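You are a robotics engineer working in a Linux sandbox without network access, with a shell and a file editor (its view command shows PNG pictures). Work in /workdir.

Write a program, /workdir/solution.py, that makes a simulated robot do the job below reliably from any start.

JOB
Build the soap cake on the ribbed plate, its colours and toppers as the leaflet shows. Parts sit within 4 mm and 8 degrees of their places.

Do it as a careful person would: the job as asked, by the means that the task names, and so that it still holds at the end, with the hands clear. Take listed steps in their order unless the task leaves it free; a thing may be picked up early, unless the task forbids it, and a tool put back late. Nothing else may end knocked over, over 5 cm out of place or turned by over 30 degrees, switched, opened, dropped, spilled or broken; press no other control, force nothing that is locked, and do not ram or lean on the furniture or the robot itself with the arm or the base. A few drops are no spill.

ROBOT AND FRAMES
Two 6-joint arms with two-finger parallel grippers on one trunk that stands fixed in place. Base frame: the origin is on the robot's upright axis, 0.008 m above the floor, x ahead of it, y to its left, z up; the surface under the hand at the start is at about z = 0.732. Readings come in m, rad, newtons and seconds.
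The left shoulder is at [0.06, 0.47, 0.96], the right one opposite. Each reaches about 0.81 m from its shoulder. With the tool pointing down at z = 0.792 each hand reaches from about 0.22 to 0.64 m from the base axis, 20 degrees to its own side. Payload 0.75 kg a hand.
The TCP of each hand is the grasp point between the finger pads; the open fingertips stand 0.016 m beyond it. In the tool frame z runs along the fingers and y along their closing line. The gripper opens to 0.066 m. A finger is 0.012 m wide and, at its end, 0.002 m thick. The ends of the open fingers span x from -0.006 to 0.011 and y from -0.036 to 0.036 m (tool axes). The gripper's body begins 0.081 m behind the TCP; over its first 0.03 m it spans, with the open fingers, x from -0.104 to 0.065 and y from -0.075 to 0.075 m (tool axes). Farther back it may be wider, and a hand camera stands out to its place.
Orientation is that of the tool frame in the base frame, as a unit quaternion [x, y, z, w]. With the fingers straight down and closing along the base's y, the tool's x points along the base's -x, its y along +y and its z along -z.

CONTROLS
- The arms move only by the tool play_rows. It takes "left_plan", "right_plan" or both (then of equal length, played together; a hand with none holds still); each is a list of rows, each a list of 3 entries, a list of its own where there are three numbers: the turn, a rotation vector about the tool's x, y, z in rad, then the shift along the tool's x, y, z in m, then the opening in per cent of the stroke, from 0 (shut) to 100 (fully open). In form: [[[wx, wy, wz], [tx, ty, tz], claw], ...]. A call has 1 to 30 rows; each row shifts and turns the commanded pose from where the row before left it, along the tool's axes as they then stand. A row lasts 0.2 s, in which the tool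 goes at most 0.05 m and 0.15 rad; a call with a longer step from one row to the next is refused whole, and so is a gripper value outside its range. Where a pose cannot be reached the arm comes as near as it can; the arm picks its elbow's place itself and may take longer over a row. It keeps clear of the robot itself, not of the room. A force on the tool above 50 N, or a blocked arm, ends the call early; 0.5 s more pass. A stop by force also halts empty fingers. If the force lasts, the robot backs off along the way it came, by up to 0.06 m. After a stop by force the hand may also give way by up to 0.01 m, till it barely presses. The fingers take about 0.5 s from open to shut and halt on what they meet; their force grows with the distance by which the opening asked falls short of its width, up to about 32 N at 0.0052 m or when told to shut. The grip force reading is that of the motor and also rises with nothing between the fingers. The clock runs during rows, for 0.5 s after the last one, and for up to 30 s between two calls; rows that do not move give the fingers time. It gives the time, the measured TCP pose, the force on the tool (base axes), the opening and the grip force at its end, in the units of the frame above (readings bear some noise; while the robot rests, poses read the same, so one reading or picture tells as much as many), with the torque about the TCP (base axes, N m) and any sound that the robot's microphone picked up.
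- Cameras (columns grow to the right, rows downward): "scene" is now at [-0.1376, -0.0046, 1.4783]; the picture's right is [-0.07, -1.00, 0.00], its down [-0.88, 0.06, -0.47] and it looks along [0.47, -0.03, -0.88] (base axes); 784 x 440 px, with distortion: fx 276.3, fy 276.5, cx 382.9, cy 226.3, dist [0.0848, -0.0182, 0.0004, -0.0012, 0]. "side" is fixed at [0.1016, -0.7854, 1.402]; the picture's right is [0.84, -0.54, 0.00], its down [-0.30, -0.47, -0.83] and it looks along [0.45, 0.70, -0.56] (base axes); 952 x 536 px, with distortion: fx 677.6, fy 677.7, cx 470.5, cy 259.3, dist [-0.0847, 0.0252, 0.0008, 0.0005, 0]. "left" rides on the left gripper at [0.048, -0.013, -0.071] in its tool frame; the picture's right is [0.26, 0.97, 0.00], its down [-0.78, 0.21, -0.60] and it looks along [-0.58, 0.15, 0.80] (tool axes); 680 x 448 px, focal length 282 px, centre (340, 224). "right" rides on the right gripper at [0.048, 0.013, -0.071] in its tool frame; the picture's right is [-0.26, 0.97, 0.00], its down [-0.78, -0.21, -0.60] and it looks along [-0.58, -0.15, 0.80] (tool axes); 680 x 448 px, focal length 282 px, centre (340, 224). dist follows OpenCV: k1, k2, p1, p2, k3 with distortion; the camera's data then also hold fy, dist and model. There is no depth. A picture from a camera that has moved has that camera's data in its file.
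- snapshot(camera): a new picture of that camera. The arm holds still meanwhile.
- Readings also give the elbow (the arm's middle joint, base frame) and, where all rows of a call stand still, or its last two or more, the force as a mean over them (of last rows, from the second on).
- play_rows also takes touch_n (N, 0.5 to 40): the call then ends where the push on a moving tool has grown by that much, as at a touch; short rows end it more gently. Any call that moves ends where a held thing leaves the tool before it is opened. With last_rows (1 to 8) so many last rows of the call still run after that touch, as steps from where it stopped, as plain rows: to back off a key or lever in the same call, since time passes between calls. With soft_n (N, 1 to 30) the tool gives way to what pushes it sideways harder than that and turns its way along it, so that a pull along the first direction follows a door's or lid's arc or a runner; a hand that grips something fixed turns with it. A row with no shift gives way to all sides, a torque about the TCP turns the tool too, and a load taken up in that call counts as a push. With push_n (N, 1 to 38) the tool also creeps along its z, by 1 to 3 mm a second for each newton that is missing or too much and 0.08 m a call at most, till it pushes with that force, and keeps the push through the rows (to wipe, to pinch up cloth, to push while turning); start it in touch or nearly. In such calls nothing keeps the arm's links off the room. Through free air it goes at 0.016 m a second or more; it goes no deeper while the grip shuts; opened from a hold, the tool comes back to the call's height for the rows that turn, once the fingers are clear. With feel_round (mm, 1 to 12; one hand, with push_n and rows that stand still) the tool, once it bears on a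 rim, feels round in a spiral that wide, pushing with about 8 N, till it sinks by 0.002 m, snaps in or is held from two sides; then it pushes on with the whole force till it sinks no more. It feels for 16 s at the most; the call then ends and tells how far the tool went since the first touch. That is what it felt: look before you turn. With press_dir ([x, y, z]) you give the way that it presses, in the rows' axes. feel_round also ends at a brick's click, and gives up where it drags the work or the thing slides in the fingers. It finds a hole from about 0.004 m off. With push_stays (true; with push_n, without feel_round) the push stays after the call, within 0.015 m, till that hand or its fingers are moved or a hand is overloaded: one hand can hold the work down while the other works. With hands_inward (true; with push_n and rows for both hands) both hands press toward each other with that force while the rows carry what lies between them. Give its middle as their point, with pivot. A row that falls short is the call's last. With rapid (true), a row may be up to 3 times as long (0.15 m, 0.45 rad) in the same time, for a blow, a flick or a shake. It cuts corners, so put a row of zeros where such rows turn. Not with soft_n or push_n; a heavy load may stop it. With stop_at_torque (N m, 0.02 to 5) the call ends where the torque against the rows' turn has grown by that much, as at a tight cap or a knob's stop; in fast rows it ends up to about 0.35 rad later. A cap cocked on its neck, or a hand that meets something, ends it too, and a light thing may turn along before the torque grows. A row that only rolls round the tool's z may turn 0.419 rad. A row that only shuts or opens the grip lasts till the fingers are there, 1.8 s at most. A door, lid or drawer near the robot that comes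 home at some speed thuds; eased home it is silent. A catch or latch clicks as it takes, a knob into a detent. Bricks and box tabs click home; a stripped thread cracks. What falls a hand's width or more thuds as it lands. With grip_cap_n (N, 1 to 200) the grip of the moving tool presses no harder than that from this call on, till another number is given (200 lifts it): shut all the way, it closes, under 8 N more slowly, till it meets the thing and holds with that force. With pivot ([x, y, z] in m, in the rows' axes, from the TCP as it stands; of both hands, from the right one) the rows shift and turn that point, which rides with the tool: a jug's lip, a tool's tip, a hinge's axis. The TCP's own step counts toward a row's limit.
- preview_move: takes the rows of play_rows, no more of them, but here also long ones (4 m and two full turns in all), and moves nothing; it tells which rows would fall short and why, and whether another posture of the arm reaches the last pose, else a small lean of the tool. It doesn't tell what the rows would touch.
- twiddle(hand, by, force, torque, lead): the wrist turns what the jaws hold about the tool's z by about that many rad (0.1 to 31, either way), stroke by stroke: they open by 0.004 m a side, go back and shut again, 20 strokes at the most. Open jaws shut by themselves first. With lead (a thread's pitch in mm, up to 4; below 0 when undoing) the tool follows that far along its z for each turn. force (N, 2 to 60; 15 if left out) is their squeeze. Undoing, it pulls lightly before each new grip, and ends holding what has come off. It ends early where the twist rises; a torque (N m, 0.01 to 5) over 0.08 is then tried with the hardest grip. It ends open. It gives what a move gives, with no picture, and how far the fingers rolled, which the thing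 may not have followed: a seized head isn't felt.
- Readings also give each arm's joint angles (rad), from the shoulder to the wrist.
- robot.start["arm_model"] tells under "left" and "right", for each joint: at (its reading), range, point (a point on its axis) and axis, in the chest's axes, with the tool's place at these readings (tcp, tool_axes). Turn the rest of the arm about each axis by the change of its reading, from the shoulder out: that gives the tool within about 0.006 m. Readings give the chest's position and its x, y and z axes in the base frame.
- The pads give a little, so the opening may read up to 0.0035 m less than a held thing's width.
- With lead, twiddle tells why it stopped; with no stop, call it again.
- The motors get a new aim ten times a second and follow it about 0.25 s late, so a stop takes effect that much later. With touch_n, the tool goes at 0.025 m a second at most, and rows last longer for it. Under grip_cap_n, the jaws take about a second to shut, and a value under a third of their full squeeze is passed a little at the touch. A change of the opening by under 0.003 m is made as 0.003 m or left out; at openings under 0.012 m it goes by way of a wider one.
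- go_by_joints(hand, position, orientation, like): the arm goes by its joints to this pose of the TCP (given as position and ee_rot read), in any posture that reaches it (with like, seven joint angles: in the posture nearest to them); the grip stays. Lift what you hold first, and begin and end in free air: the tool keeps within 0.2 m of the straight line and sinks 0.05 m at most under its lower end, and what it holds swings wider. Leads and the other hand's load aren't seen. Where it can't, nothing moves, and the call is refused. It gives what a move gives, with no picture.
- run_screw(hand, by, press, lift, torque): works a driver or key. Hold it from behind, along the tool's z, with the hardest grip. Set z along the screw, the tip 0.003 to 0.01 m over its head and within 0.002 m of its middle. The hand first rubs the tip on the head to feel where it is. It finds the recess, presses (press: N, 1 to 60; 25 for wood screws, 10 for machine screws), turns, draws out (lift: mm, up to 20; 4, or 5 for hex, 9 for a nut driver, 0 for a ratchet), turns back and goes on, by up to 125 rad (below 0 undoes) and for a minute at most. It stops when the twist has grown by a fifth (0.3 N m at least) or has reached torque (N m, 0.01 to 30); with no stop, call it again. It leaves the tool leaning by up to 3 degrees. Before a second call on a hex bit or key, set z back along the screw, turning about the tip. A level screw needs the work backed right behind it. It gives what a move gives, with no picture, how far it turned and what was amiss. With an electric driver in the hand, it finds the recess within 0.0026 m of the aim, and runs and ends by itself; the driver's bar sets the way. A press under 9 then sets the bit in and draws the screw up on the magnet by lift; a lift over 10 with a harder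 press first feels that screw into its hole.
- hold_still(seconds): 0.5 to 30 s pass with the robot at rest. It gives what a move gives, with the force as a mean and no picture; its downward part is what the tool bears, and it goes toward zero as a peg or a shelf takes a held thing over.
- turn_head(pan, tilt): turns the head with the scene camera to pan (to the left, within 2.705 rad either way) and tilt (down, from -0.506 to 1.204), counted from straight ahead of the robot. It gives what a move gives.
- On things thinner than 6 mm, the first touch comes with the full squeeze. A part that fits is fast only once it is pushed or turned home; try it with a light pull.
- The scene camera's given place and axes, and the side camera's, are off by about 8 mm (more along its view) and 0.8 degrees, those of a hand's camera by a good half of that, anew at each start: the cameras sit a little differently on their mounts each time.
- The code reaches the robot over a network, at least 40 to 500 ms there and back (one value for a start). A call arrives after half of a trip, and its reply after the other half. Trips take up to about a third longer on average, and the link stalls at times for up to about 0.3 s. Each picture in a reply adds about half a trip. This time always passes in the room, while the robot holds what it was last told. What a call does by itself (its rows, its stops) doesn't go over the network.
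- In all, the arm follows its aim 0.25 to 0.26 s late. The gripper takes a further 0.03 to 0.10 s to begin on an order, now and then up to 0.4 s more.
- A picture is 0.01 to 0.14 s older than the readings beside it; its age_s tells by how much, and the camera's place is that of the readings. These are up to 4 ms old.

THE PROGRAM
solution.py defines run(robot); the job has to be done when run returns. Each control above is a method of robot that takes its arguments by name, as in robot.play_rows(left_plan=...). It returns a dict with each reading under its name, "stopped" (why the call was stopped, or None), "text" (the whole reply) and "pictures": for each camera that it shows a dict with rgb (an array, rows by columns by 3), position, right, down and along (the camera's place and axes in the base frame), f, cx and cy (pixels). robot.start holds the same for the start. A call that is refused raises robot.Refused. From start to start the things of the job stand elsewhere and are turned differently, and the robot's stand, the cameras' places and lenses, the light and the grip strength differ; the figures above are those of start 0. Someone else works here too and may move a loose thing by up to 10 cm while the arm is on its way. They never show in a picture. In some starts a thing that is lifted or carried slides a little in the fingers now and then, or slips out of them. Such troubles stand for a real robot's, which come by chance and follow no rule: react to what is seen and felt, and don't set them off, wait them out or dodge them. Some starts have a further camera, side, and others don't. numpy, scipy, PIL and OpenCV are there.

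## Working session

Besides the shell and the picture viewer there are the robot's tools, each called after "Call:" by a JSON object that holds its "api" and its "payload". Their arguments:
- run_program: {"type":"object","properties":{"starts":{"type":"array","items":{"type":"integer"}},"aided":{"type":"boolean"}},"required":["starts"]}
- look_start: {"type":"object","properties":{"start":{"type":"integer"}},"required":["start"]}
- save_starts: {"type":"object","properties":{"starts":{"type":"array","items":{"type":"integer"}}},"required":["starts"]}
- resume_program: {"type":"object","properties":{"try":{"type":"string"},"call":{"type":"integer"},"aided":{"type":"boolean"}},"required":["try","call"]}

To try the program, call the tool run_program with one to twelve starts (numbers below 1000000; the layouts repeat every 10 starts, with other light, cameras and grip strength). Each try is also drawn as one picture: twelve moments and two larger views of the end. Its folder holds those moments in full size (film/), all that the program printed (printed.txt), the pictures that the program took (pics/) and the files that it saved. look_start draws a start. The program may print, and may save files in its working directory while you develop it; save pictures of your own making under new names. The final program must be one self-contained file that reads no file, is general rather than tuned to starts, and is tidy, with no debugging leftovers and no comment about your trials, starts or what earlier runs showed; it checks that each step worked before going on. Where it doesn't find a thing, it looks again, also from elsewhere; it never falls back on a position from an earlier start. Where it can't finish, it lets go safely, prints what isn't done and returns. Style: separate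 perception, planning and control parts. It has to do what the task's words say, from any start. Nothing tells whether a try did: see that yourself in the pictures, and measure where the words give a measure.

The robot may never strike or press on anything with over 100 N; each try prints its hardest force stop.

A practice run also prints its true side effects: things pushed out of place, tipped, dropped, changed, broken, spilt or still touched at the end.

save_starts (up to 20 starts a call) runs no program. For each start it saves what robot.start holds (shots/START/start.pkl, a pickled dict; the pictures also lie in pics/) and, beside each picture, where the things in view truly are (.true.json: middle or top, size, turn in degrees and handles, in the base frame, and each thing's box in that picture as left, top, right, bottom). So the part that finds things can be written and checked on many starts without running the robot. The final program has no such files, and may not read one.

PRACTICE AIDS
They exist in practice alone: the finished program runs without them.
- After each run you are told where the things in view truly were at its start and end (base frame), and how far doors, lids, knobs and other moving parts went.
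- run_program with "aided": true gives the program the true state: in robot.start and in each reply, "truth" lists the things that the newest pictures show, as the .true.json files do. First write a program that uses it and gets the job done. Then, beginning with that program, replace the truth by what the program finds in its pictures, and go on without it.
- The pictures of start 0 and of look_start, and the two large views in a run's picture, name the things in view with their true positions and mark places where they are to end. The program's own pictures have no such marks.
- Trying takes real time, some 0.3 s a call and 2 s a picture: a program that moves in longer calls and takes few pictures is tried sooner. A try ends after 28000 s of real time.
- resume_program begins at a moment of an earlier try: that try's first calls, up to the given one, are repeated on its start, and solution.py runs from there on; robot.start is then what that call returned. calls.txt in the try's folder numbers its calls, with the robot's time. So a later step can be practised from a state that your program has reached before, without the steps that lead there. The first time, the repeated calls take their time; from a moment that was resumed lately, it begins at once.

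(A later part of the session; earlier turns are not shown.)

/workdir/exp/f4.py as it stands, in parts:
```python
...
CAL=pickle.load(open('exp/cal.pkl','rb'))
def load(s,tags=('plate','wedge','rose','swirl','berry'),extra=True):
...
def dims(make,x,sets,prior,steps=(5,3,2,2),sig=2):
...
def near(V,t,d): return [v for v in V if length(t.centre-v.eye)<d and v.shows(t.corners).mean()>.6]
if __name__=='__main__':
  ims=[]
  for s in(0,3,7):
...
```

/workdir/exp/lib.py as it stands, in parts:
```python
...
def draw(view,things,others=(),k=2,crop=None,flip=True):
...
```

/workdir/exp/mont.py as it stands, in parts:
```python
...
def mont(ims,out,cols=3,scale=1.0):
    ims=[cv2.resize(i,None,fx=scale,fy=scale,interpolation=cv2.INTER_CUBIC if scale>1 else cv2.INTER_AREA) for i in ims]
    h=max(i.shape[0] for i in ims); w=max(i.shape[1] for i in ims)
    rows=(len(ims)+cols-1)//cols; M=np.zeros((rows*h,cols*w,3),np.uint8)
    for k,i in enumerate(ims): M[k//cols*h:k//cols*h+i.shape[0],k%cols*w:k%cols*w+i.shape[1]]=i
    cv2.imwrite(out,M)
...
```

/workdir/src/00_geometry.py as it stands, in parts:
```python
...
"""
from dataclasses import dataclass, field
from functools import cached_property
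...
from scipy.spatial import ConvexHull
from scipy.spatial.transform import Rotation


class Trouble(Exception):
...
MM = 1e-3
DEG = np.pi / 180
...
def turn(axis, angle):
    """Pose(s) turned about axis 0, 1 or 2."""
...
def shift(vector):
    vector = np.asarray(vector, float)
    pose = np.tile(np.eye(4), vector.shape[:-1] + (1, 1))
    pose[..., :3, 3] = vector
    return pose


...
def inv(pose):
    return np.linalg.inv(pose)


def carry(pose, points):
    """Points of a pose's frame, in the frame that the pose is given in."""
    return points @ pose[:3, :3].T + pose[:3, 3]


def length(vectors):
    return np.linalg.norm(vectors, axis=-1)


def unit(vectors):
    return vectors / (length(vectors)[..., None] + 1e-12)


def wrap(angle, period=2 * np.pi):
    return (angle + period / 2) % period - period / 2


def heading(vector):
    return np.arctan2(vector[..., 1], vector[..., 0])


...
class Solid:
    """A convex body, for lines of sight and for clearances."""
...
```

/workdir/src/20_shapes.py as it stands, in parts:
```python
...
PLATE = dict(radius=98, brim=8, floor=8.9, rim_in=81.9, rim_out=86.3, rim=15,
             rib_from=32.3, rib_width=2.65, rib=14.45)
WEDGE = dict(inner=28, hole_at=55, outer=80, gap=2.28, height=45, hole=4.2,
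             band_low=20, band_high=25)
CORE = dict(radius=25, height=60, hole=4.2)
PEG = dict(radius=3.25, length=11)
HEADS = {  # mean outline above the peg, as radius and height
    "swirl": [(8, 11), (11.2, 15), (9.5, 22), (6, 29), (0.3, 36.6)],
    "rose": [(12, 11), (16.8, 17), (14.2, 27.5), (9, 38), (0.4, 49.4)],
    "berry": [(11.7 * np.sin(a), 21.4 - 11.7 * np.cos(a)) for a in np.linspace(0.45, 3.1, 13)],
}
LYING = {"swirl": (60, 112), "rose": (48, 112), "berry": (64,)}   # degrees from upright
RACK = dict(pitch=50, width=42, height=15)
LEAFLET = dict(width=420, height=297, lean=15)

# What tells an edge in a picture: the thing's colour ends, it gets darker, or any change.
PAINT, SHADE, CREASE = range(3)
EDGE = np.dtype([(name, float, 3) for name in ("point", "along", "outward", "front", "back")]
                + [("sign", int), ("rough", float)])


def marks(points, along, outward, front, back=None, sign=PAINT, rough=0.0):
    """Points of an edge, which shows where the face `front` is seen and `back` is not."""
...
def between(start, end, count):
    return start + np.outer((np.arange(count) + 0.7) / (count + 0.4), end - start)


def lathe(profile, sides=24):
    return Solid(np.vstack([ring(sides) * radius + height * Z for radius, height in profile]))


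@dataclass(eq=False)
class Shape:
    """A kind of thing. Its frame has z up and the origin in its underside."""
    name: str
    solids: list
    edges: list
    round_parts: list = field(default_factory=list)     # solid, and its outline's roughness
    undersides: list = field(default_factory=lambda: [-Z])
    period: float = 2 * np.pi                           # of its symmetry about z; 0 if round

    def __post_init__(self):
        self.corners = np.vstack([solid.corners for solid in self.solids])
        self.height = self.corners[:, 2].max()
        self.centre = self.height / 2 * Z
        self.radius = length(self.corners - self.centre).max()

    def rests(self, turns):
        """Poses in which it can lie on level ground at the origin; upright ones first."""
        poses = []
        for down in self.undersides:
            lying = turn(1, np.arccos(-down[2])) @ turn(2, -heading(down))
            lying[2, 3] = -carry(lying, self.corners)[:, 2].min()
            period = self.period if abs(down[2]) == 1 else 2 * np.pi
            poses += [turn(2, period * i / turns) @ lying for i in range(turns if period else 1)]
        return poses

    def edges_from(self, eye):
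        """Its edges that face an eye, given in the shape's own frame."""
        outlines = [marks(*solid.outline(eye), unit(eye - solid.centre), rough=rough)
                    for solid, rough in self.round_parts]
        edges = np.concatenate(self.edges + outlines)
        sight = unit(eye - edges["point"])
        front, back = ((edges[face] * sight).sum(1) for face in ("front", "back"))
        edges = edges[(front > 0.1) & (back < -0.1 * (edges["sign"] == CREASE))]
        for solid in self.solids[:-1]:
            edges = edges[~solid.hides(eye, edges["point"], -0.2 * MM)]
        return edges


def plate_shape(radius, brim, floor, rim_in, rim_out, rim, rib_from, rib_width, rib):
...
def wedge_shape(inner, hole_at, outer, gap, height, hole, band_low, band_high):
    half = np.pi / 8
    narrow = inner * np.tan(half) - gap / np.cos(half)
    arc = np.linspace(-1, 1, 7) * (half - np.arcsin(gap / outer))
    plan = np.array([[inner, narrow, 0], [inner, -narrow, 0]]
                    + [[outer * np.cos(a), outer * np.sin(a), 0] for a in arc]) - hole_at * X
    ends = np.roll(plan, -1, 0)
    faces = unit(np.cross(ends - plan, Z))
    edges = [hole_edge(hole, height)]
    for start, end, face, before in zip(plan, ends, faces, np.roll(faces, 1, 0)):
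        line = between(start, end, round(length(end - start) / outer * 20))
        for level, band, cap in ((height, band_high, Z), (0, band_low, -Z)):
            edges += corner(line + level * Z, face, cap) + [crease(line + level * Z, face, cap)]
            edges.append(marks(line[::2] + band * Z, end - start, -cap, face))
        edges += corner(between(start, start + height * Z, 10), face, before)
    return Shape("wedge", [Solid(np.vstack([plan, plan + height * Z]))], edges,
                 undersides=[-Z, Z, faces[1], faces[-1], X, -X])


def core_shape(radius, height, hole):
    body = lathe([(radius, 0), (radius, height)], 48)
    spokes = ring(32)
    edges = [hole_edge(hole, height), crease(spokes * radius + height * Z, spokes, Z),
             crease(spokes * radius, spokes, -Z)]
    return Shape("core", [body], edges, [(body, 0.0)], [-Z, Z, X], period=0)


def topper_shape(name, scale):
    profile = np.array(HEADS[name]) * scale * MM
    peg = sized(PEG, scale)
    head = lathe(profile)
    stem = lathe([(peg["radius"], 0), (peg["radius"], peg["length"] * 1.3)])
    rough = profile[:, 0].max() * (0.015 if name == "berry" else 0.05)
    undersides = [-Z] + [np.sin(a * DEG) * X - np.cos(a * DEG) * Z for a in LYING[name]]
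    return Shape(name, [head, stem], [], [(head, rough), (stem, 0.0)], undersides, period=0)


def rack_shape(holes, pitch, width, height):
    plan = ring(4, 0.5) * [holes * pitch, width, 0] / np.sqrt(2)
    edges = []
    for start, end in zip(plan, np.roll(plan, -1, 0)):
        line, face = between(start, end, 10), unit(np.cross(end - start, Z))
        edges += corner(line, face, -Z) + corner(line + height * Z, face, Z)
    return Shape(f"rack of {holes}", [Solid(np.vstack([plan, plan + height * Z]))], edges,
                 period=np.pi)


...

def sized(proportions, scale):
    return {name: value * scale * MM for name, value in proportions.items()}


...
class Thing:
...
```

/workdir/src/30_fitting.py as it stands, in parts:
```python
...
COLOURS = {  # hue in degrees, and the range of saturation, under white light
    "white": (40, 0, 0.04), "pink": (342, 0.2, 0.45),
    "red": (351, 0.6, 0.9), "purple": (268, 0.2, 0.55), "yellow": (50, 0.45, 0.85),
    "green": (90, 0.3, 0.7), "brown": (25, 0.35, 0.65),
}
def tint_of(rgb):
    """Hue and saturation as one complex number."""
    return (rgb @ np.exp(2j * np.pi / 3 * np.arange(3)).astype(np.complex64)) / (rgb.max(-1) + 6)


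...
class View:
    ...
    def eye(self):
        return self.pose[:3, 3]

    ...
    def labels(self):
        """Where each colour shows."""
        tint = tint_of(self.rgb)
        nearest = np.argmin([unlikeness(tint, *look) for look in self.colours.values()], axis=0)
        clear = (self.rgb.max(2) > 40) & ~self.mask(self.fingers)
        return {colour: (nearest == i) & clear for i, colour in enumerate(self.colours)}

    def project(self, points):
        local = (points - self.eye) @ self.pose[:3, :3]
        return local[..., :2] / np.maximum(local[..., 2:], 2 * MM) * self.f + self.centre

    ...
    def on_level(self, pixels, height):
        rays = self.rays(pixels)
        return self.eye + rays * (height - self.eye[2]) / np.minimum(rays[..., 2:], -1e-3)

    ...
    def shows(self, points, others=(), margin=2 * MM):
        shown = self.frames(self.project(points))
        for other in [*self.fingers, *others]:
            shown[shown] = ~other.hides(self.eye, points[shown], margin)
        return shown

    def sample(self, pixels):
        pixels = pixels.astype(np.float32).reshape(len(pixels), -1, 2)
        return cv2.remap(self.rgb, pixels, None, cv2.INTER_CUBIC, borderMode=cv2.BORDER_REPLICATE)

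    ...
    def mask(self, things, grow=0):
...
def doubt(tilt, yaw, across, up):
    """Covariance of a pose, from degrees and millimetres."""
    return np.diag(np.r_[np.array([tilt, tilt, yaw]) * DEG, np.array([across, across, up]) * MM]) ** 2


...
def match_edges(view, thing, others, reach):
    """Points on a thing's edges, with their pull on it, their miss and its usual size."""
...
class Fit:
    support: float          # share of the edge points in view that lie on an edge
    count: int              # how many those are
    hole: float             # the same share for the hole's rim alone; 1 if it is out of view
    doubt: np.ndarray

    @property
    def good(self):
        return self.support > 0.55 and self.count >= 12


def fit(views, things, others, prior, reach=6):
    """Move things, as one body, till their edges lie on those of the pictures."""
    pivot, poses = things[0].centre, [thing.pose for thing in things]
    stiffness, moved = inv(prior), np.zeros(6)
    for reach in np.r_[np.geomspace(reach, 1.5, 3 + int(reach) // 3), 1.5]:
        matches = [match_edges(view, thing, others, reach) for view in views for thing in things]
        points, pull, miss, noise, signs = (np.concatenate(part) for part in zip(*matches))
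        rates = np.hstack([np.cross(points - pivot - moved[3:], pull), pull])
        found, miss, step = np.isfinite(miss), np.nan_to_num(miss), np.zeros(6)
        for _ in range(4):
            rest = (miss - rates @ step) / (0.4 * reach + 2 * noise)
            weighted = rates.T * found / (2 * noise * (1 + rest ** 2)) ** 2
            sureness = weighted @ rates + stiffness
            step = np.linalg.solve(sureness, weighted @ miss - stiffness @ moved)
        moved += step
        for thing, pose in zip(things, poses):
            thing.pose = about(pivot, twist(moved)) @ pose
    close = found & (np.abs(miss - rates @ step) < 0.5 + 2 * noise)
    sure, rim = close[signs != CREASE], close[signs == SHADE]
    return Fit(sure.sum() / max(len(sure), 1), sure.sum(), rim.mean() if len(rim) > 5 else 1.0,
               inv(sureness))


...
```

View /workdir/view/a.png

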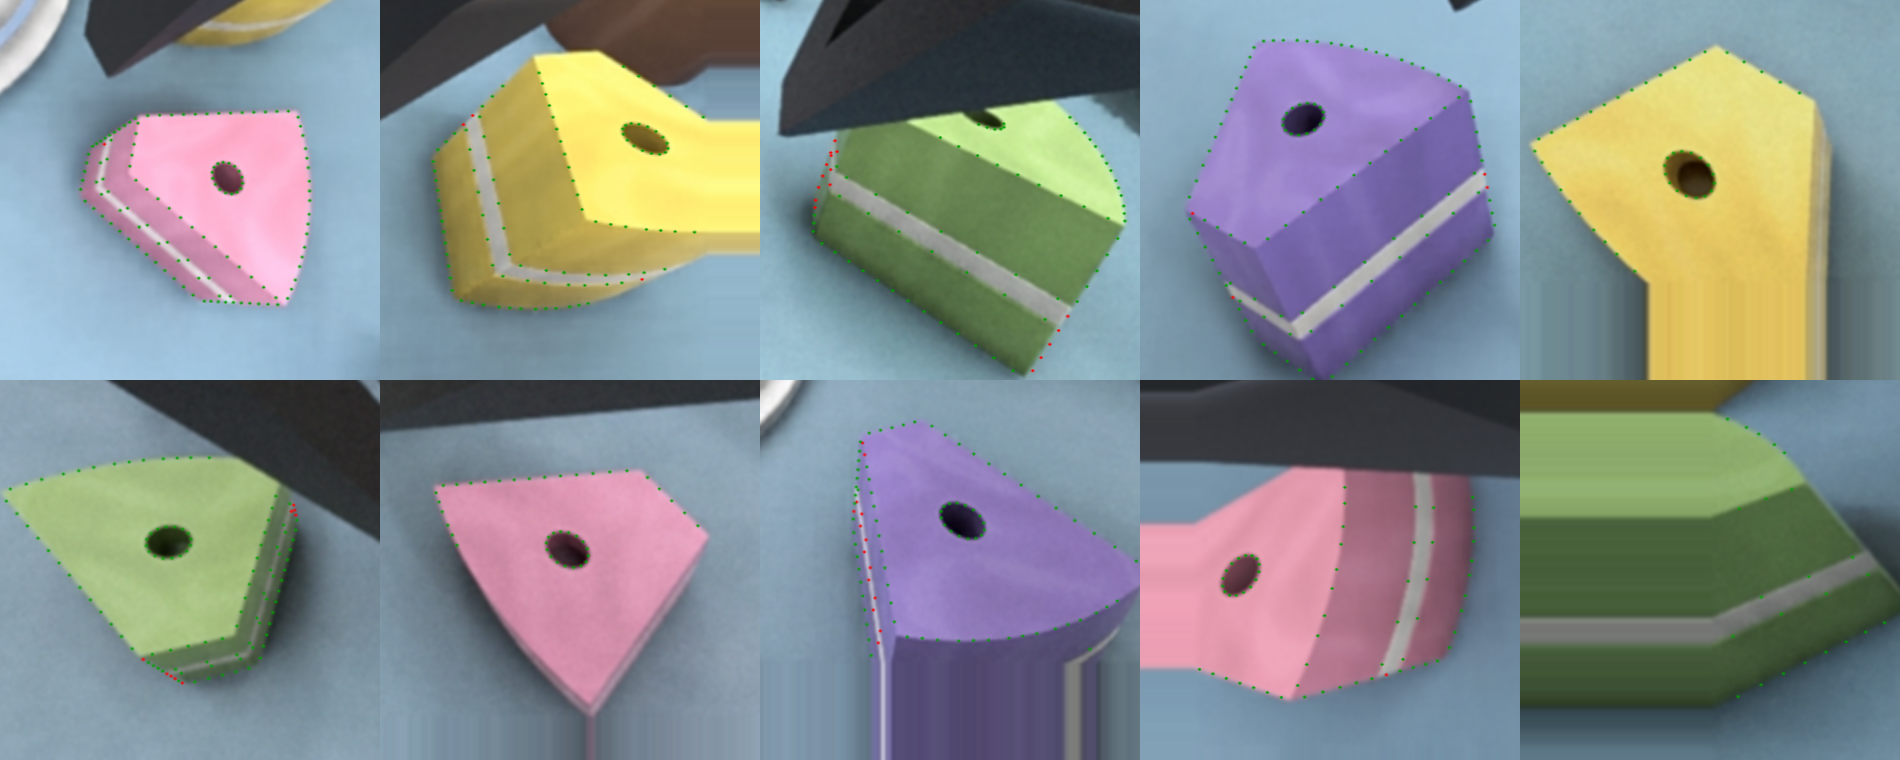

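```bash
cd /workdir && python3 - <<'E'
p='/workdir/src/20_shapes.py'; s=open(p).read()
a=s.index('WEDGE = '); b=s.index('CORE = ')
s=s[:a]+'''WEDGE = dict(inner=28.15, hole_at=56.3, outer=80.5, gap=2.28, height=44.7, hole=4.47,
             band_low=16.5, band_high=22.7)
'''+s[b:]
open(p,'w').write(s)
E
cat > exp/f5.py <<'E'
exec(open('/workdir/exp/f4.py').read().split("if __name__=='__main__':\n  ims")[0])
ims=[]
for s,bl,br,tl,tr in((0,(450,281),(657,283),(446,124),(669,126)),(3,(415,786),(717,789),(404,548),(744,547)),(7,(353,1337),(605,1332),(330,1133),(614,1128))):
    V,K,plate,T,sv=load(s); z=plate.pose[2,3]
    p=Thing(K['plate'],'white',plate.pose); print(fit([sv],[p],[],doubt(.3,.8,10,6),6).support); sv.pose=plate.pose@inv(p.pose)@sv.pose
    px=(np.array([bl,br,tl,tr])-[0,540*[0,3,7].index(s)])/2+[130,60]-.25
    a,b=sv.on_level(px[:2],z); u=unit(b-a); back=np.cross(Z,u)
    r=least_squares(lambda x:(sv.project(np.array([a,b])+x[0]*(np.cos(x[1])*Z+np.sin(x[1])*back))-px[2:]).ravel(),[.3,.2]); w=length(b-a)
    print(s,a,b,w,w/CAL[s]['scale'],r.x[0]/CAL[s]['scale'],r.x[1]/DEG,r.fun)
    up=np.cos(r.x[1])*Z+np.sin(r.x[1])*back; g=np.mgrid[330:-10:-.5,-10:430:.5]*MM*CAL[s]['scale']; G=a+g[1][...,None]*u+g[0][...,None]*up
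    v=max(V,key=lambda v:v.shows(G[::20,::20].reshape(-1,3)).mean()**3/length(v.eye-G[300,400])); ims.append(v.sample(v.project(G)).clip(0,255).astype(np.uint8)[:,:,::-1])
    if s==3: ims.append(sv.sample(sv.project(G)).clip(0,255).astype(np.uint8)[:,:,::-1])
mont(ims,'view/a.png',2,1)
E
python3 exp/f5.py
```

```text
0.6087962962962963
0 [0.705 0.114 0.732] [ 0.702 -0.305  0.732] 0.41935078370622714 0.441646041216491 0.31536232230122213 33.54173346751492 [ 0.612  0.077  0.248 -0.068]
0.7644341801385681
3 [0.7   0.138 0.741] [ 0.687 -0.325  0.741] 0.4624462941269915 0.46174959519060005 0.3354281173583402 27.927554329552514 [ 0.561 -0.626  0.284  0.632]
0.8498845265588915
7 [0.713 0.274 0.732] [ 0.73  -0.175  0.732] 0.4497214523558673 0.41977385039926335 0.3111500117802334 26.096163007836186 [ 0.434 -0.34   0.53   0.321]
```

View /workdir/view/a.png

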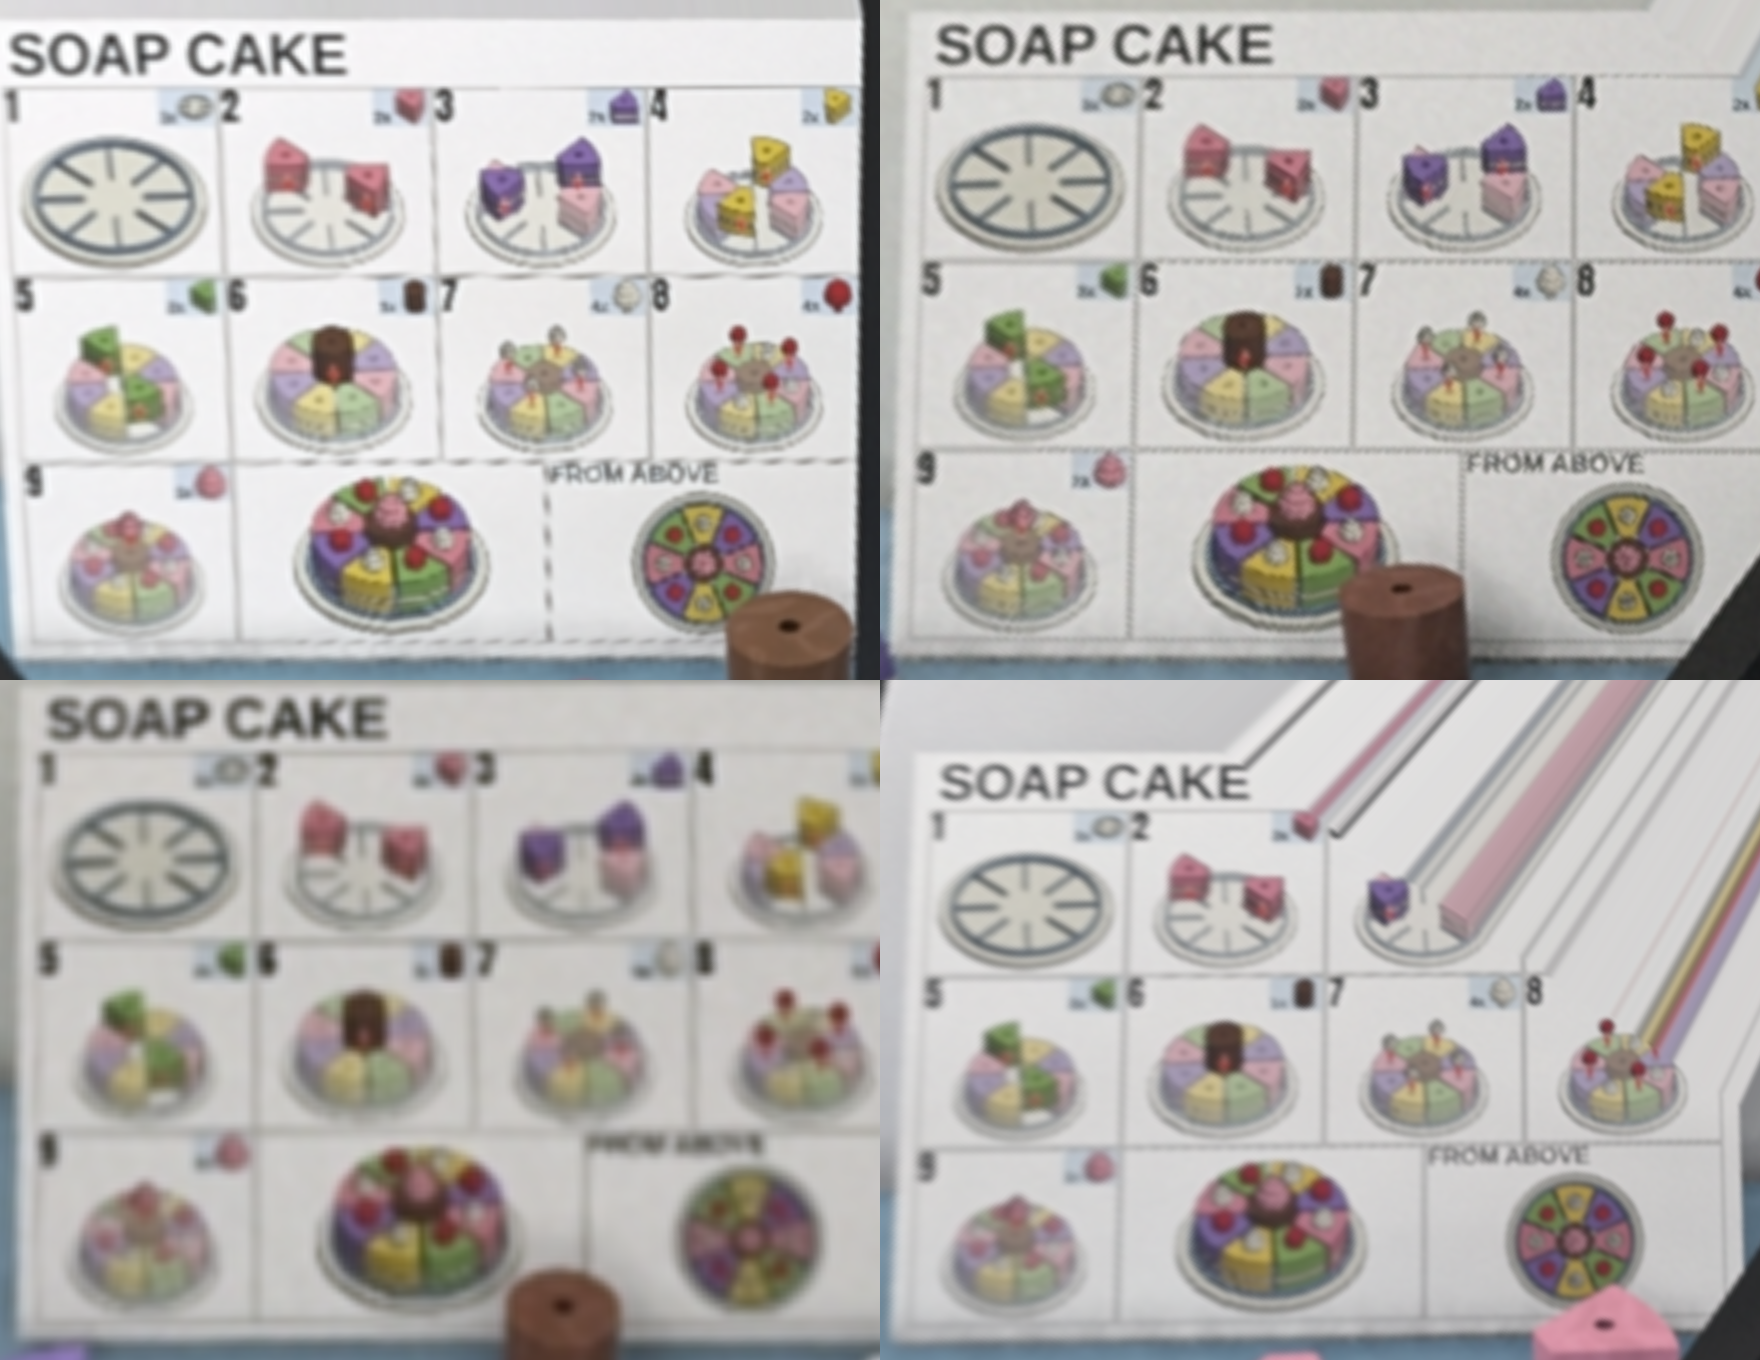

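```bash
cd /workdir && python3 - <<'E'
p='/workdir/src/20_shapes.py'; s=open(p).read()
s=s.replace('''RACK = dict(pitch=50, width=42, height=15)
LEAFLET = dict(width=420, height=297, lean=15)
''','''RACK = dict(pitch=50, width=42, height=15)

# The leaflet's layout, in widths of the sheet from the middle of its lower edge.
SHEET_HEIGHT = 0.707
SHEET_LEAN = 25 * DEG
PANEL_COLUMNS = np.linspace(-0.476, 0.476, 5)
PANEL_ROWS = np.linspace(0.635, 0.024, 4)
ICON_INSET = np.array([0.026, 0.022])
TOP_VIEW, TOP_VIEW_RADIUS = np.array([0.297, 0.111]), 0.068
''')
s=s.replace('''    def rests(self, turns):''','''    def scaled(self, factor):
        edges = [edge.copy() for edge in self.edges]
        for edge in edges:
            edge["point"] *= factor
        return replace(self, edges=edges,
                       solids=[Solid(solid.corners * factor) for solid in self.solids])

    def rests(self, turns):''')
s=s.replace("    round_parts: list = field(default_factory=list)     # solid, and its outline's roughness\n    undersides: list = field(default_factory=lambda: [-Z])\n    period: float = 2 * np.pi                           # of its symmetry about z; 0 if round",
"    roughness: tuple = ()           # of each solid's outline, where the solids are round\n    undersides: tuple = (-Z,)       # directions that can point down at rest\n    period: float = 2 * np.pi       # of its symmetry about z; 0 if it is round")
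s=s.replace("in self.round_parts]","in zip(self.solids, self.roughness)]")
s=s.replace('''"""Poses in which it can lie on level ground at the origin; upright ones first."""''','''"""For each underside, the poses in which it lies on it with its centre over the origin."""''')
s=s.replace('''            lying[2, 3] = -carry(lying, self.corners)[:, 2].min()
''','''            lying[:3, 3] = -np.r_[carry(lying, self.centre)[:2], min(self.corners @ lying[2, :3])]
''')
s=s.replace("poses += [turn(2, period * i / turns) @ lying for i in range(turns if period else 1)]","poses.append(turn(2, np.arange(turns if period else 1) * period / turns) @ lying)")
s=s.replace("undersides=[-Z, Z, faces[1], faces[-1], X, -X])","undersides=(-Z, Z, faces[1], faces[-1], X, -X))").replace("[(body, 0.0)], [-Z, Z, X]","(0,), (-Z, Z, X)")
a=s.index('def topper_shape'); b=s.index('def rack_shape')
s=s[:a]+'''def topper_shape(name, radius, height):
    profile = np.array(HEADS[name]) * MM
    solids = [lathe(profile), lathe([(radius, 0), (radius, height * 1.3)])]
    rough = profile[:, 0].max() * (0.015 if name == "berry" else 0.05)
    undersides = (-Z, *(np.sin(a * DEG) * X - np.cos(a * DEG) * Z for a in LYING[name]))
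    return Shape(name, solids, [], (rough, 0), undersides, period=0)


'''+s[b:]
s=s.replace("PEG = dict(radius=3.25, length=11)","PEG = dict(radius=3.25, height=11)")
a=s.index('def sized'); b=s.index('@dataclass(eq=False)\nclass Thing')
s=s[:a]+'''def on_sheet(spots, width):
    """Places on the leaflet's print, in the leaflet's frame, whose x points behind it."""
    return np.asarray(spots) * width @ [-Y, np.sin(SHEET_LEAN) * X + np.cos(SHEET_LEAN) * Z]


def leaflet_shape(width):
    right, up = on_sheet(np.eye(2), 1)
    edges = []

    def line(start, end, outward, **look):
        start, end = on_sheet([start, end], width)
        edges.append(marks(between(start, end, 20), end - start, outward, np.cross(right, up),
                           **look))

    line((-0.5, 0), (0.5, 0), -up)
    for side in (1, -1):
        line((side / 2, 0), (side / 2, SHEET_HEIGHT / 4), side * right)
        for x in PANEL_COLUMNS:
            line((x, PANEL_ROWS[0]), (x, PANEL_ROWS[2]), side * right, sign=SHADE, rough=0.7 * MM)
        for y in PANEL_ROWS:
            line((PANEL_COLUMNS[0], y), (PANEL_COLUMNS[-1], y), side * up, sign=SHADE,
                 rough=0.7 * MM)
    sheet = on_sheet(list(product((-0.5, 0.5), (0, SHEET_HEIGHT))), width)
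    return Shape("leaflet", [Solid(np.vstack([sheet, sheet * [1.2, 1, 0]]))], edges)


def kit_shapes(scale):
    def metres(proportions):
        return {name: value * MM for name, value in proportions.items()}

    shapes = [plate_shape(**metres(PLATE)), wedge_shape(**metres(WEDGE)),
              core_shape(**metres(CORE)), *(topper_shape(name, **metres(PEG)) for name in HEADS),
              *(rack_shape(holes, **metres(RACK)) for holes in (4, 5))]
    return {shape.name: shape.scaled(scale) for shape in shapes}


'''+s[b:]
open(p,'w').write(s)
p='/workdir/src/00_geometry.py'; s=open(p).read()
s=s.replace("import dataclass, field","import dataclass, replace").replace("import Rotation\n","import Rotation\nfrom scipy.stats import siegelslopes\n")
open(p,'w').write(s)
p='/workdir/src/30_fitting.py'; s=open(p).read()
s=s.replace('''        clear = (self.rgb.max(2) > 40) & ~self.mask(self.fingers)
''','''        level = self.rgb.max(2)
        table = np.median(np.r_[level[nearest == len(COLOURS)], 150])
        clear = (level * (1 + 2 * abs(tint)) > 0.5 * table) & ~self.mask(self.fingers)
''')
s=s.replace('''    hole: float             # the same''','''    closeness: float        # a finer measure of the same, to choose between like poses
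    hole: float             # the same''')
s=s.replace('''    close = found & (np.abs(miss - rates @ step) < 0.5 + 2 * noise)
    sure, rim = close[signs != CREASE], close[signs == SHADE]
    return Fit(sure.sum() / max(len(sure), 1), sure.sum(), rim.mean() if len(rim) > 5 else 1.0,
               inv(sureness))''','''    close = found * (1 - ((miss - rates @ step) / (0.5 + 2 * noise)) ** 2).clip(0)
    close, rim = close[signs != CREASE], close[signs == SHADE] > 0
    count, shown = np.count_nonzero(close), max(len(close), 1)
    return Fit(count / shown, count, close.sum() / shown, rim.mean() if len(rim) > 5 else 1.0,
               inv(sureness))''')
open(p,'w').write(s)
E
cat > exp/f6.py <<'E'
exec(open('/workdir/exp/f4.py').read().split("if __name__=='__main__':\n  ims")[0])
ims=[]
PX={0:dict(core=[(638,290)],rose=[(464,398)],r5=[(339,301),(316,404)],r4=[(735,303),(767,383)]),3:dict(core=[(592,793)],rose=[(350,815)],r5=[(313,796),(277,932)],r4=[(825,813),(870,926)]),7:dict(core=[(618,1414)],rose=[(202,1338)],r5=[(261,1346),(226,1475)],r4=[(679,1342),(752,1432)])}
S={}
for s in(0,3,7):
    V,K,plate,T,sv=load(s); z=plate.pose[2,3]; sc=CAL[s]['scale']
    p=Thing(K['plate'],'white',plate.pose); fit([sv],[p],[],doubt(.3,.8,10,6),6); sv.pose=plate.pose@inv(p.pose)@sv.pose
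    G=lambda px,h: sv.on_level((np.array(px)-[0,540*[0,3,7].index(s)])/2+[130,60]-.25,z+h)-h*Z
    off=np.r_[plate.pose[:2,3]-T[0]['centre'][:2],0]
    th=[Thing(K['core'],'brown',shift(G(PX[s]['core'][0],.03))),Thing(K['rose'],'pink',shift(G(PX[s]['rose'][0],.025)))]
    for t in T[1:]:
        n=t['name'].split()[-1]
        if t['tilt']==0: th.append(Thing(K[n],dict(swirl='white',berry='red').get(n,t['name'].split()[0]),shift(np.r_[t['centre'][:2],z]+off)@turn(2,t['yaw']*DEG)))
    for n in(4,5):
        a,b=G(PX[s][f'r{n}'],.015); th.append(Thing(K[f'rack of {n}'],'brown',shift((a+b)/2)@turn(2,heading(a-b)))); print(n,length(a-b))
    for t in th:
        vs=near(V,t,.27 if 'rack' not in t.shape.name else .5)
        if len(vs)>=3: f=fit(vs,[t],th,doubt(.1,5,5,.1),9); S.setdefault(t.shape.name,[]).append((vs,t,th,sc)); print(s,t.kind,len(vs),round(f.support,2))
pr=doubt(.1,5,5,.2)
dims(lambda x,sc:core_shape(*(x*sc*MM)),list(CORE.values()),S['core'],pr)
def mk(name):
    def f(x,sc):
        if name=='berry': HEADS[name]=[(x[2]*np.sin(a),x[3]-x[4]*np.cos(a)) for a in np.linspace(.45,3.1,13)]
        else: HEADS[name]=[(r,h) for r,(_,h) in zip(x[2:6],H0[name])]+[(.4,x[6])]
        return topper_shape(name,x[0]*MM,.011).scaled(sc)
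    return f
H0=dict(HEADS)
def crude(make,x,sets):
    x=np.array(x,float)
    for it in range(3):
        for vs,t,o,sc in sets: t.shape=make(x,sc); fit(vs,[t],o,pr,3)
        def res(x):
            out=[]
            for vs,t,o,sc in sets:
                t.shape=make(x,sc)
                for v in vs:
                    _,_,m,n,_=match_edges(v,t,o,2.5); out.append((m/n)[np.isfinite(m)])
            return np.log1p(np.concatenate(out)**2/4).mean()
        for i in range(len(x)):
            if i==1: continue
            d=np.eye(len(x))[i]*.4; a,b,c=res(x-d),res(x),res(x+d); x+=d*np.clip((a-c)/2/max(a+c-2*b,1e-6),-2,2)
        print(x.round(2),res(x))
crude(mk('berry'),[3.25,0,11.7,21.4,11.7],S['berry'])
for n in('swirl','rose'): crude(mk(n),[3.25,0]+[r for r,_ in H0[n][:4]]+[H0[n][4][1]],S[n])
for n in(4,5):
    for e in S.get(f'rack of {n}',[]): print(n,e[3]); dims(lambda x,sc:rack_shape(n,*(x*MM)),list(RACK.values()),[e],pr,steps=(8,5,3),sig=10)
for n in('core','berry','swirl','rose'):
    for vs,t,o,sc in S[n]:
        for v in sorted(vs,key=lambda v:length(v.eye-t.centre)+v.eye[2])[:2]: ims.append(draw(v,[t],o,k=2,crop=140))
mont(ims,'view/a.png',7,1)
E
time python3 exp/f6.py
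```

```text
4 0.18969422853941204
5 0.23743373275293372
0 ('brown', 'core') 6 0.26
0 ('pink', 'rose') 22 0.65
0 ('pink', 'wedge') 11 0.92
0 ('white', 'swirl') 3 0.8
0 ('yellow', 'wedge') 8 0.93
0 ('white', 'swirl') 22 0.72
0 ('green', 'wedge') 3 0.9
0 ('red', 'berry') 10 0.0
0 ('white', 'swirl') 5 0.65
0 ('purple', 'wedge') 15 0.95
0 ('red', 'berry') 13 0.67
0 ('yellow', 'wedge') 4 0.97
0 ('white', 'swirl') 10 0.7
0 ('green', 'wedge') 4 0.96
0 ('brown', 'rack of 4') 5 0.54
4 0.2033746933466742
5 0.24976340513591008
3 ('green', 'wedge') 8 0.94
3 ('red', 'berry') 3 0.65
3 ('pink', 'wedge') 3 0.98
3 ('purple', 'wedge') 4 0.93
4 0.21501485153257863
5 0.27172493686832033
7 ('pink', 'wedge') 3 0.99
7 ('green', 'wedge') 3 0.82
[25.61 61.42  4.22] 1.234 288
[25.97 61.42  4.3 ] 0.509 270
[26.35 61.37  4.39] 0.31 254
[26.49 61.34  4.42] 0.233 242
  +- [0.03 0.08 0.04]
[ 3.3   0.   11.8  21.17 11.95] 0.7065074377835467
[ 3.21  0.   11.91 20.85 12.25] 0.6309902337779029
[ 3.22  0.   11.99 20.45 13.05] 0.5469717269145293
[ 3.41  0.    8.8  12.   10.3   6.8  37.  ] 0.3153393132417659
[ 3.49  0.    9.6  12.36 11.1   6.97 36.84] 0.23965868325258088
[ 3.55  0.   10.13 12.11 11.04  7.15 36.72] 0.22348260581752027
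[ 2.45  0.   12.8  17.6  15.    9.8  49.41] 0.397493217023002
[ 1.65  0.   13.6  18.4  15.8  10.6  49.38] 0.18330276079396918
[ 0.85  0.   14.4  18.48 16.23 10.58 49.33] 0.14419652607215008
4 0.9495178142005921
[46.08 41.18 18.34] 0.535 133
[46.14 41.49 18.17] 0.091 147
[46.11 41.47 18.18] 0.093 147
  +- [0.07 0.27 0.18]
real	0m16.069s
user	0m15.346s
sys	0m0.696s
```

View /workdir/view/a.png

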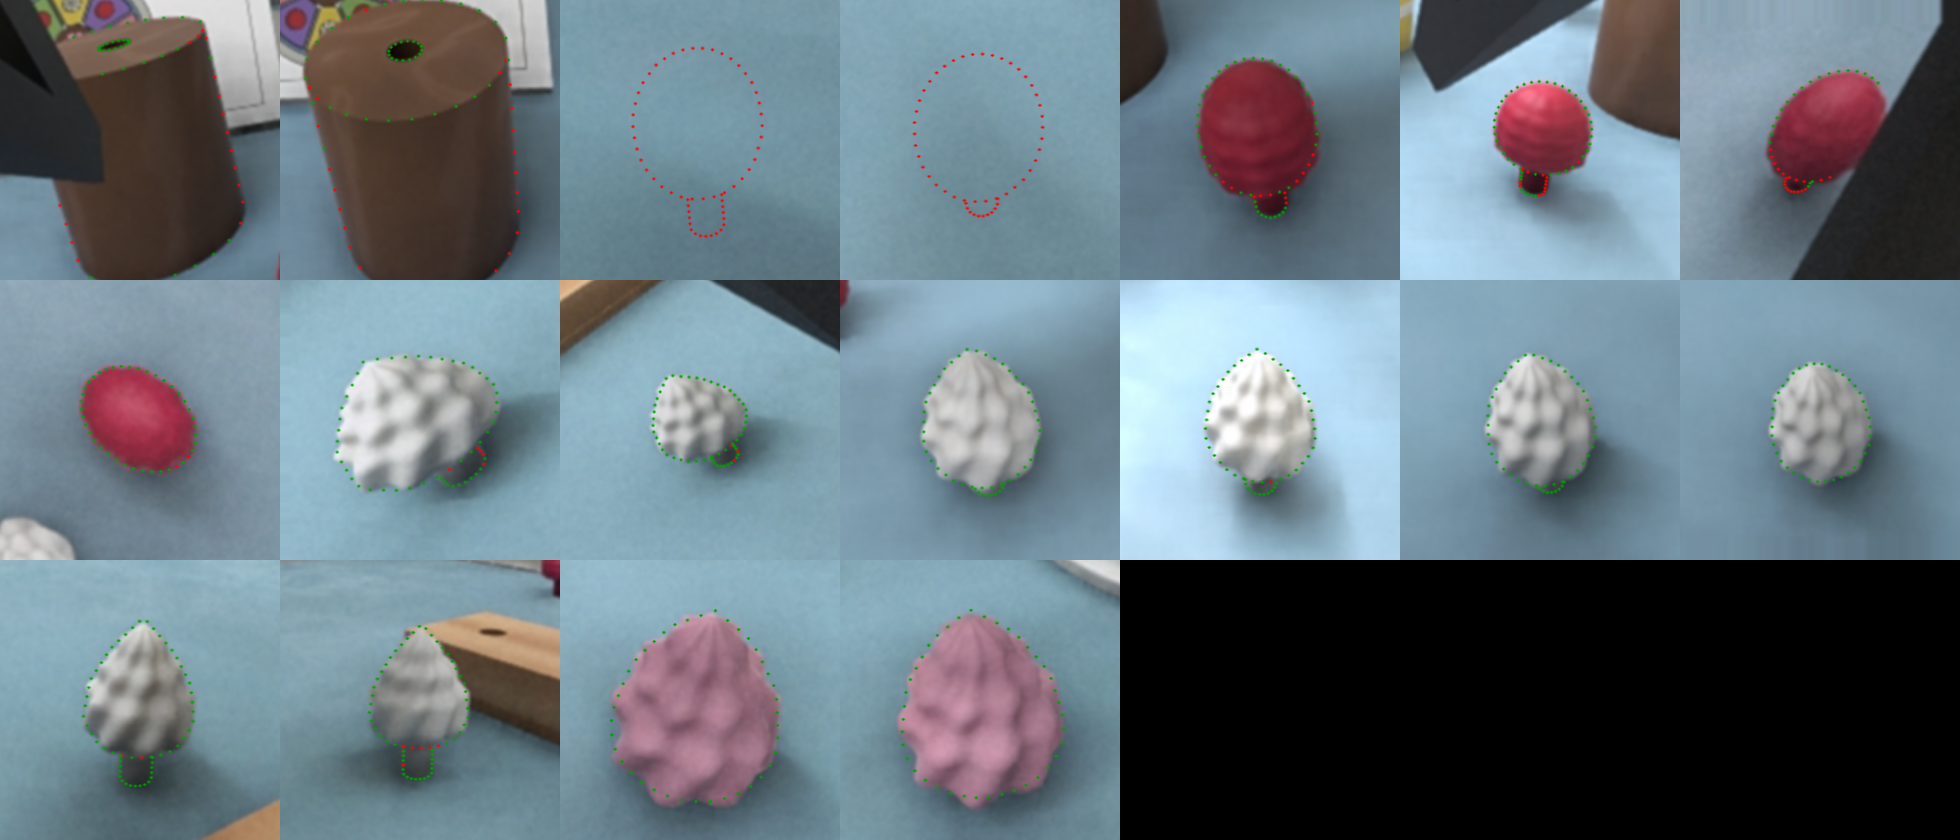

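```bash
cd /workdir && python3 - <<'E'
s=open('exp/f6.py').read()
s=s.replace("if len(vs)>=3: f=","if len(vs)>=3 and not(t.shape.name=='berry' and t.pose[1,3]>.37): f=").replace("else .5)","else .5) if t.shape.name!='core' else near(V,t,.36)")
s=s.replace("list(CORE.values()),S['core'],pr)","[26.7,61,4.4],S['core'],pr,steps=(6,6,4,3,2))")
s=s.replace("[(x[2]*np.sin(a),x[3]-x[4]*np.cos(a)) for a in np.linspace(.45,3.1,13)]","list(zip(x[2:9],[11,13,16.5,20,24,28,31]))+[(2.5,x[9])]").replace("[3.25,0,11.7,21.4,11.7]","[3.25,0,8.5,10.5,11.8,12,11.3,9.3,6.3,33]")
s=s.replace("for n in('swirl','rose'): crude(mk(n),[3.25,0]+[r for r,_ in H0[n][:4]]+[H0[n][4][1]],S[n])","crude(mk('swirl'),[3.5,0,10.1,12.1,11,7.1,36.7],S['swirl']); crude(mk('rose'),[3.5,0,15.2,18.4,16.3,10.6,49.4],S['rose'])")
open('exp/f6.py','w').write(s)
E
python3 exp/f6.py | tail -24
```

```text
5 0.27172493686832033
7 ('brown', 'core') 7 0.4
7 ('pink', 'wedge') 3 0.99
7 ('green', 'wedge') 3 0.82
[26.38 61.27  4.37] 0.26 1829
[26.35 61.32  4.36] 0.226 1872
[26.41 61.27  4.36] 0.206 1756
[26.45 61.22  4.36] 0.187 1688
[26.47 61.22  4.36] 0.175 1662
  +- [0.01 0.04 0.02]
[ 3.31  0.    7.7  11.3  11.54 11.95 11.32  9.32  6.22 32.92] 0.33480784221881604
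[ 3.45  0.    6.9  11.25 12.34 11.74 11.26  9.11  5.8  32.41] 0.33022218104156126
[ 3.57  0.    7.7  11.29 11.9  11.79 11.23  9.06  5.69 32.37] 0.26950620570625233
[ 3.52  0.   10.22 12.15 11.01  7.11 36.74] 0.23045872094586983
[ 3.57  0.   10.3  12.13 10.97  7.08 36.43] 0.22436608262219926
[ 3.62  0.   10.37 12.15 10.94  7.03 36.45] 0.2221939100945175
[ 2.7   0.   16.   18.39 16.33 10.63 49.56] 0.157295039612918
[ 1.9   0.   15.95 18.37 16.33 10.56 49.63] 0.14394201941438026
[ 1.1   0.   15.93 18.38 16.23  9.95 48.83] 0.139957783597049
4 0.9495178142005921
[46.08 41.18 18.34] 0.535 133
[46.14 41.49 18.17] 0.091 147
[46.11 41.47 18.18] 0.093 147
  +- [0.07 0.27 0.18]
```

View /workdir/view/a.png

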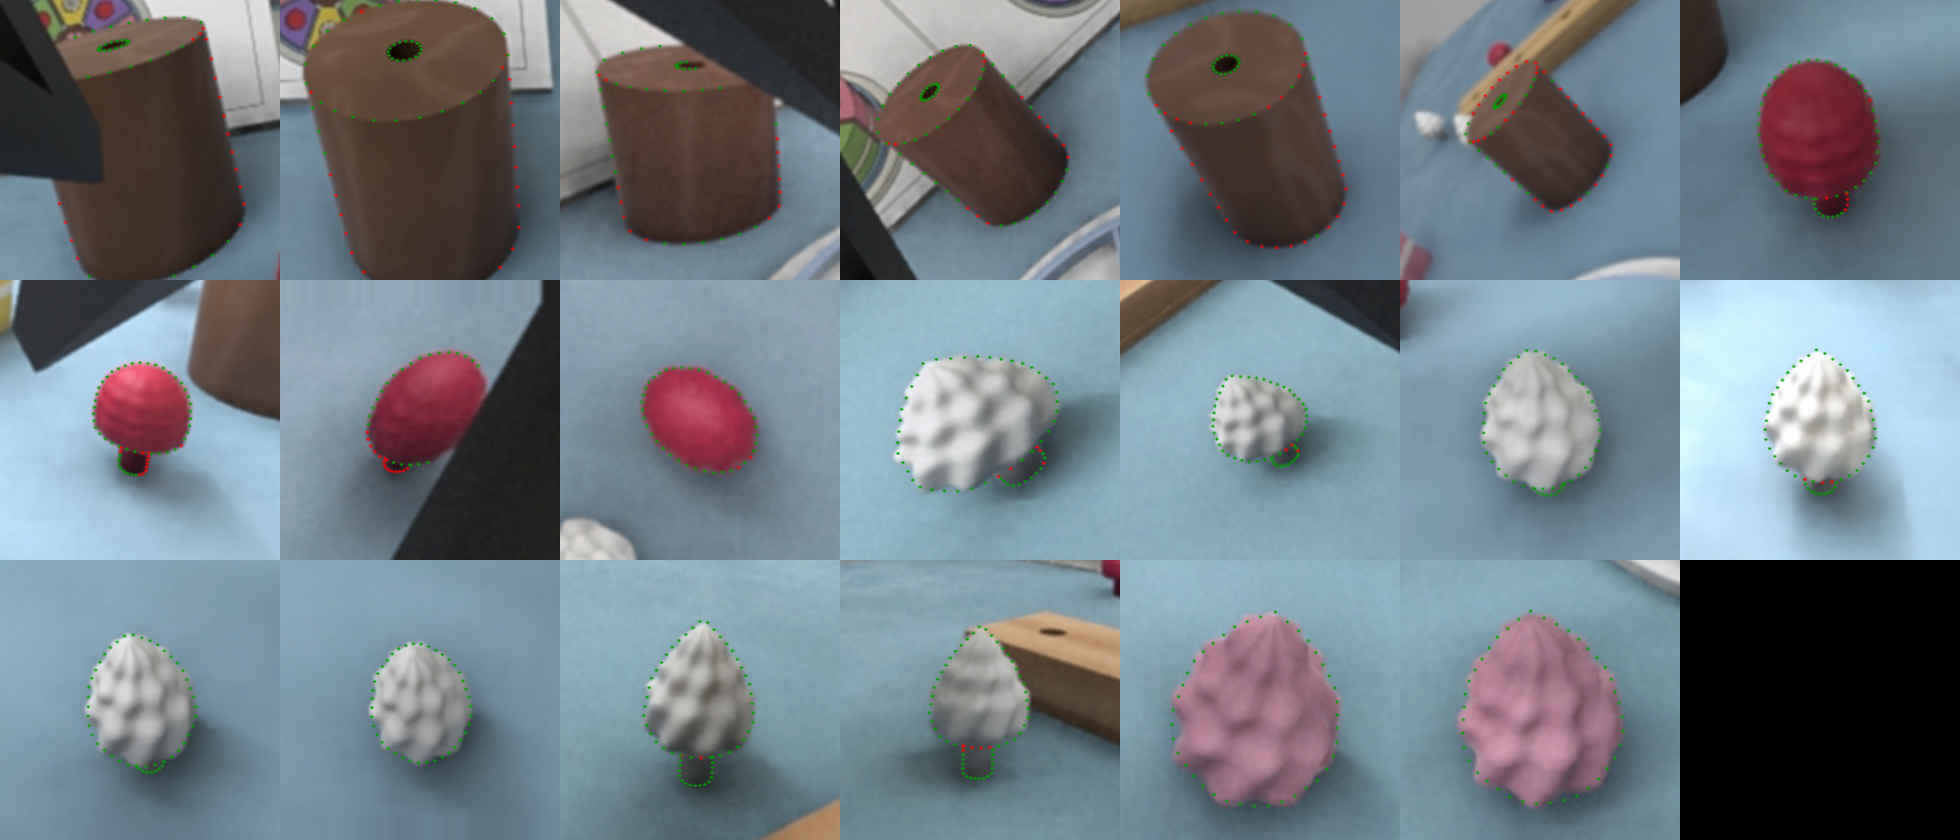

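```bash
cd /workdir && python3 - <<'E'
p='/workdir/src/20_shapes.py'; s=open(p).read()
a=s.index('CORE = '); b=s.index('# The leaflet')
s=s[:a]+'''CORE = dict(radius=26.5, height=61.2, hole=4.4)
PEG = dict(radius=3.5, height=11)
HEADS = {  # mean outline above the peg, as radius and height
    "swirl": [(10.3, 11), (12.1, 15), (10.9, 22), (7, 29), (0.4, 36.5)],
    "rose": [(15.8, 11), (18.4, 17), (16.3, 27.5), (10.4, 38), (0.4, 49.3)],
    "berry": [(7.7, 11), (11.2, 13), (11.9, 16.5), (11.8, 20), (11.2, 24), (9.1, 28), (5.7, 31),
              (2.5, 32.6)],
}
LYING = {"swirl": (60, 112), "rose": (46, 112), "berry": (64,)}   # degrees from upright
RACK = dict(pitch=50, width=44, height=19)

'''+s[b:]
open(p,'w').write(s)
s=open('exp/f6.py').read().split('pr=doubt')[0]
s+='''
for n,L in S.items():
    for vs,t,o,sc in L:
        T=[]
        for v in vs:
            m=cv2.erode(v.mask([t]).astype(np.uint8),None,iterations=3)>0; m&=~v.mask([x for x in o if x is not t]+v.fingers,4); T.append(tint_of(v.rgb[m]))
        T=np.concatenate(T); h=COLOURS[t.colour][0]; print(t.kind,round(sc,2),'hue',(np.percentile(wrap(np.angle(T[abs(T)>.15*(n!='swirl')])/DEG-h,360),[3,50,97])+h).round(),'sat',np.percentile(abs(T),[3,15,50,97]).round(2))
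'''
open('exp/f7.py','w').write(s)
E
python3 exp/f7.py | grep hue
```

```text
('brown', 'core') 0.95 hue [16. 21. 24.] sat [0.22 0.27 0.32 0.36]
('brown', 'core') 1.0 hue [ 9. 14. 18.] sat [0.22 0.29 0.33 0.38]
('brown', 'core') 1.07 hue [11. 17. 20.] sat [0.21 0.25 0.29 0.35]
('pink', 'rose') 0.95 hue [329. 338. 344.] sat [0.19 0.22 0.23 0.26]
('pink', 'wedge') 0.95 hue [322. 334. 345.] sat [0.03 0.18 0.27 0.31]
('yellow', 'wedge') 0.95 hue [47. 49. 57.] sat [0.07 0.41 0.5  0.54]
('green', 'wedge') 0.95 hue [ 85.  93. 104.] sat [0.03 0.26 0.3  0.33]
('purple', 'wedge') 0.95 hue [248. 257. 261.] sat [0.03 0.27 0.3  0.36]
('yellow', 'wedge') 0.95 hue [47. 49. 58.] sat [0.09 0.4  0.47 0.53]
('green', 'wedge') 0.95 hue [85. 91. 95.] sat [0.03 0.26 0.31 0.34]
('green', 'wedge') 1.0 hue [81. 84. 99.] sat [0.1  0.26 0.28 0.34]
('pink', 'wedge') 1.0 hue [331. 337. 339.] sat [0.12 0.25 0.27 0.29]
('purple', 'wedge') 1.0 hue [249. 258. 261.] sat [0.05 0.28 0.3  0.34]
('pink', 'wedge') 1.07 hue [335. 343. 346.] sat [0.04 0.26 0.28 0.31]
('green', 'wedge') 1.07 hue [ 89.  92. 113.] sat [0.03 0.25 0.29 0.33]
('white', 'swirl') 0.95 hue [-125.  143.  211.] sat [0.   0.01 0.02 0.1 ]
('white', 'swirl') 0.95 hue [-125.   35.  213.] sat [0.   0.   0.01 0.05]
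('white', 'swirl') 0.95 hue [-125.   61.  213.] sat [0.   0.   0.01 0.05]
('white', 'swirl') 0.95 hue [ 17.  70. 200.] sat [0.   0.01 0.02 0.07]
('red', 'berry') 0.95 hue [348. 351. 353.] sat [0.51 0.56 0.61 0.65]
('red', 'berry') 1.0 hue [346. 349. 351.] sat [0.5  0.53 0.59 0.62]
('brown', 'rack of 4') 0.95 hue [29. 31. 32.] sat [0.29 0.3  0.32 0.38]
```

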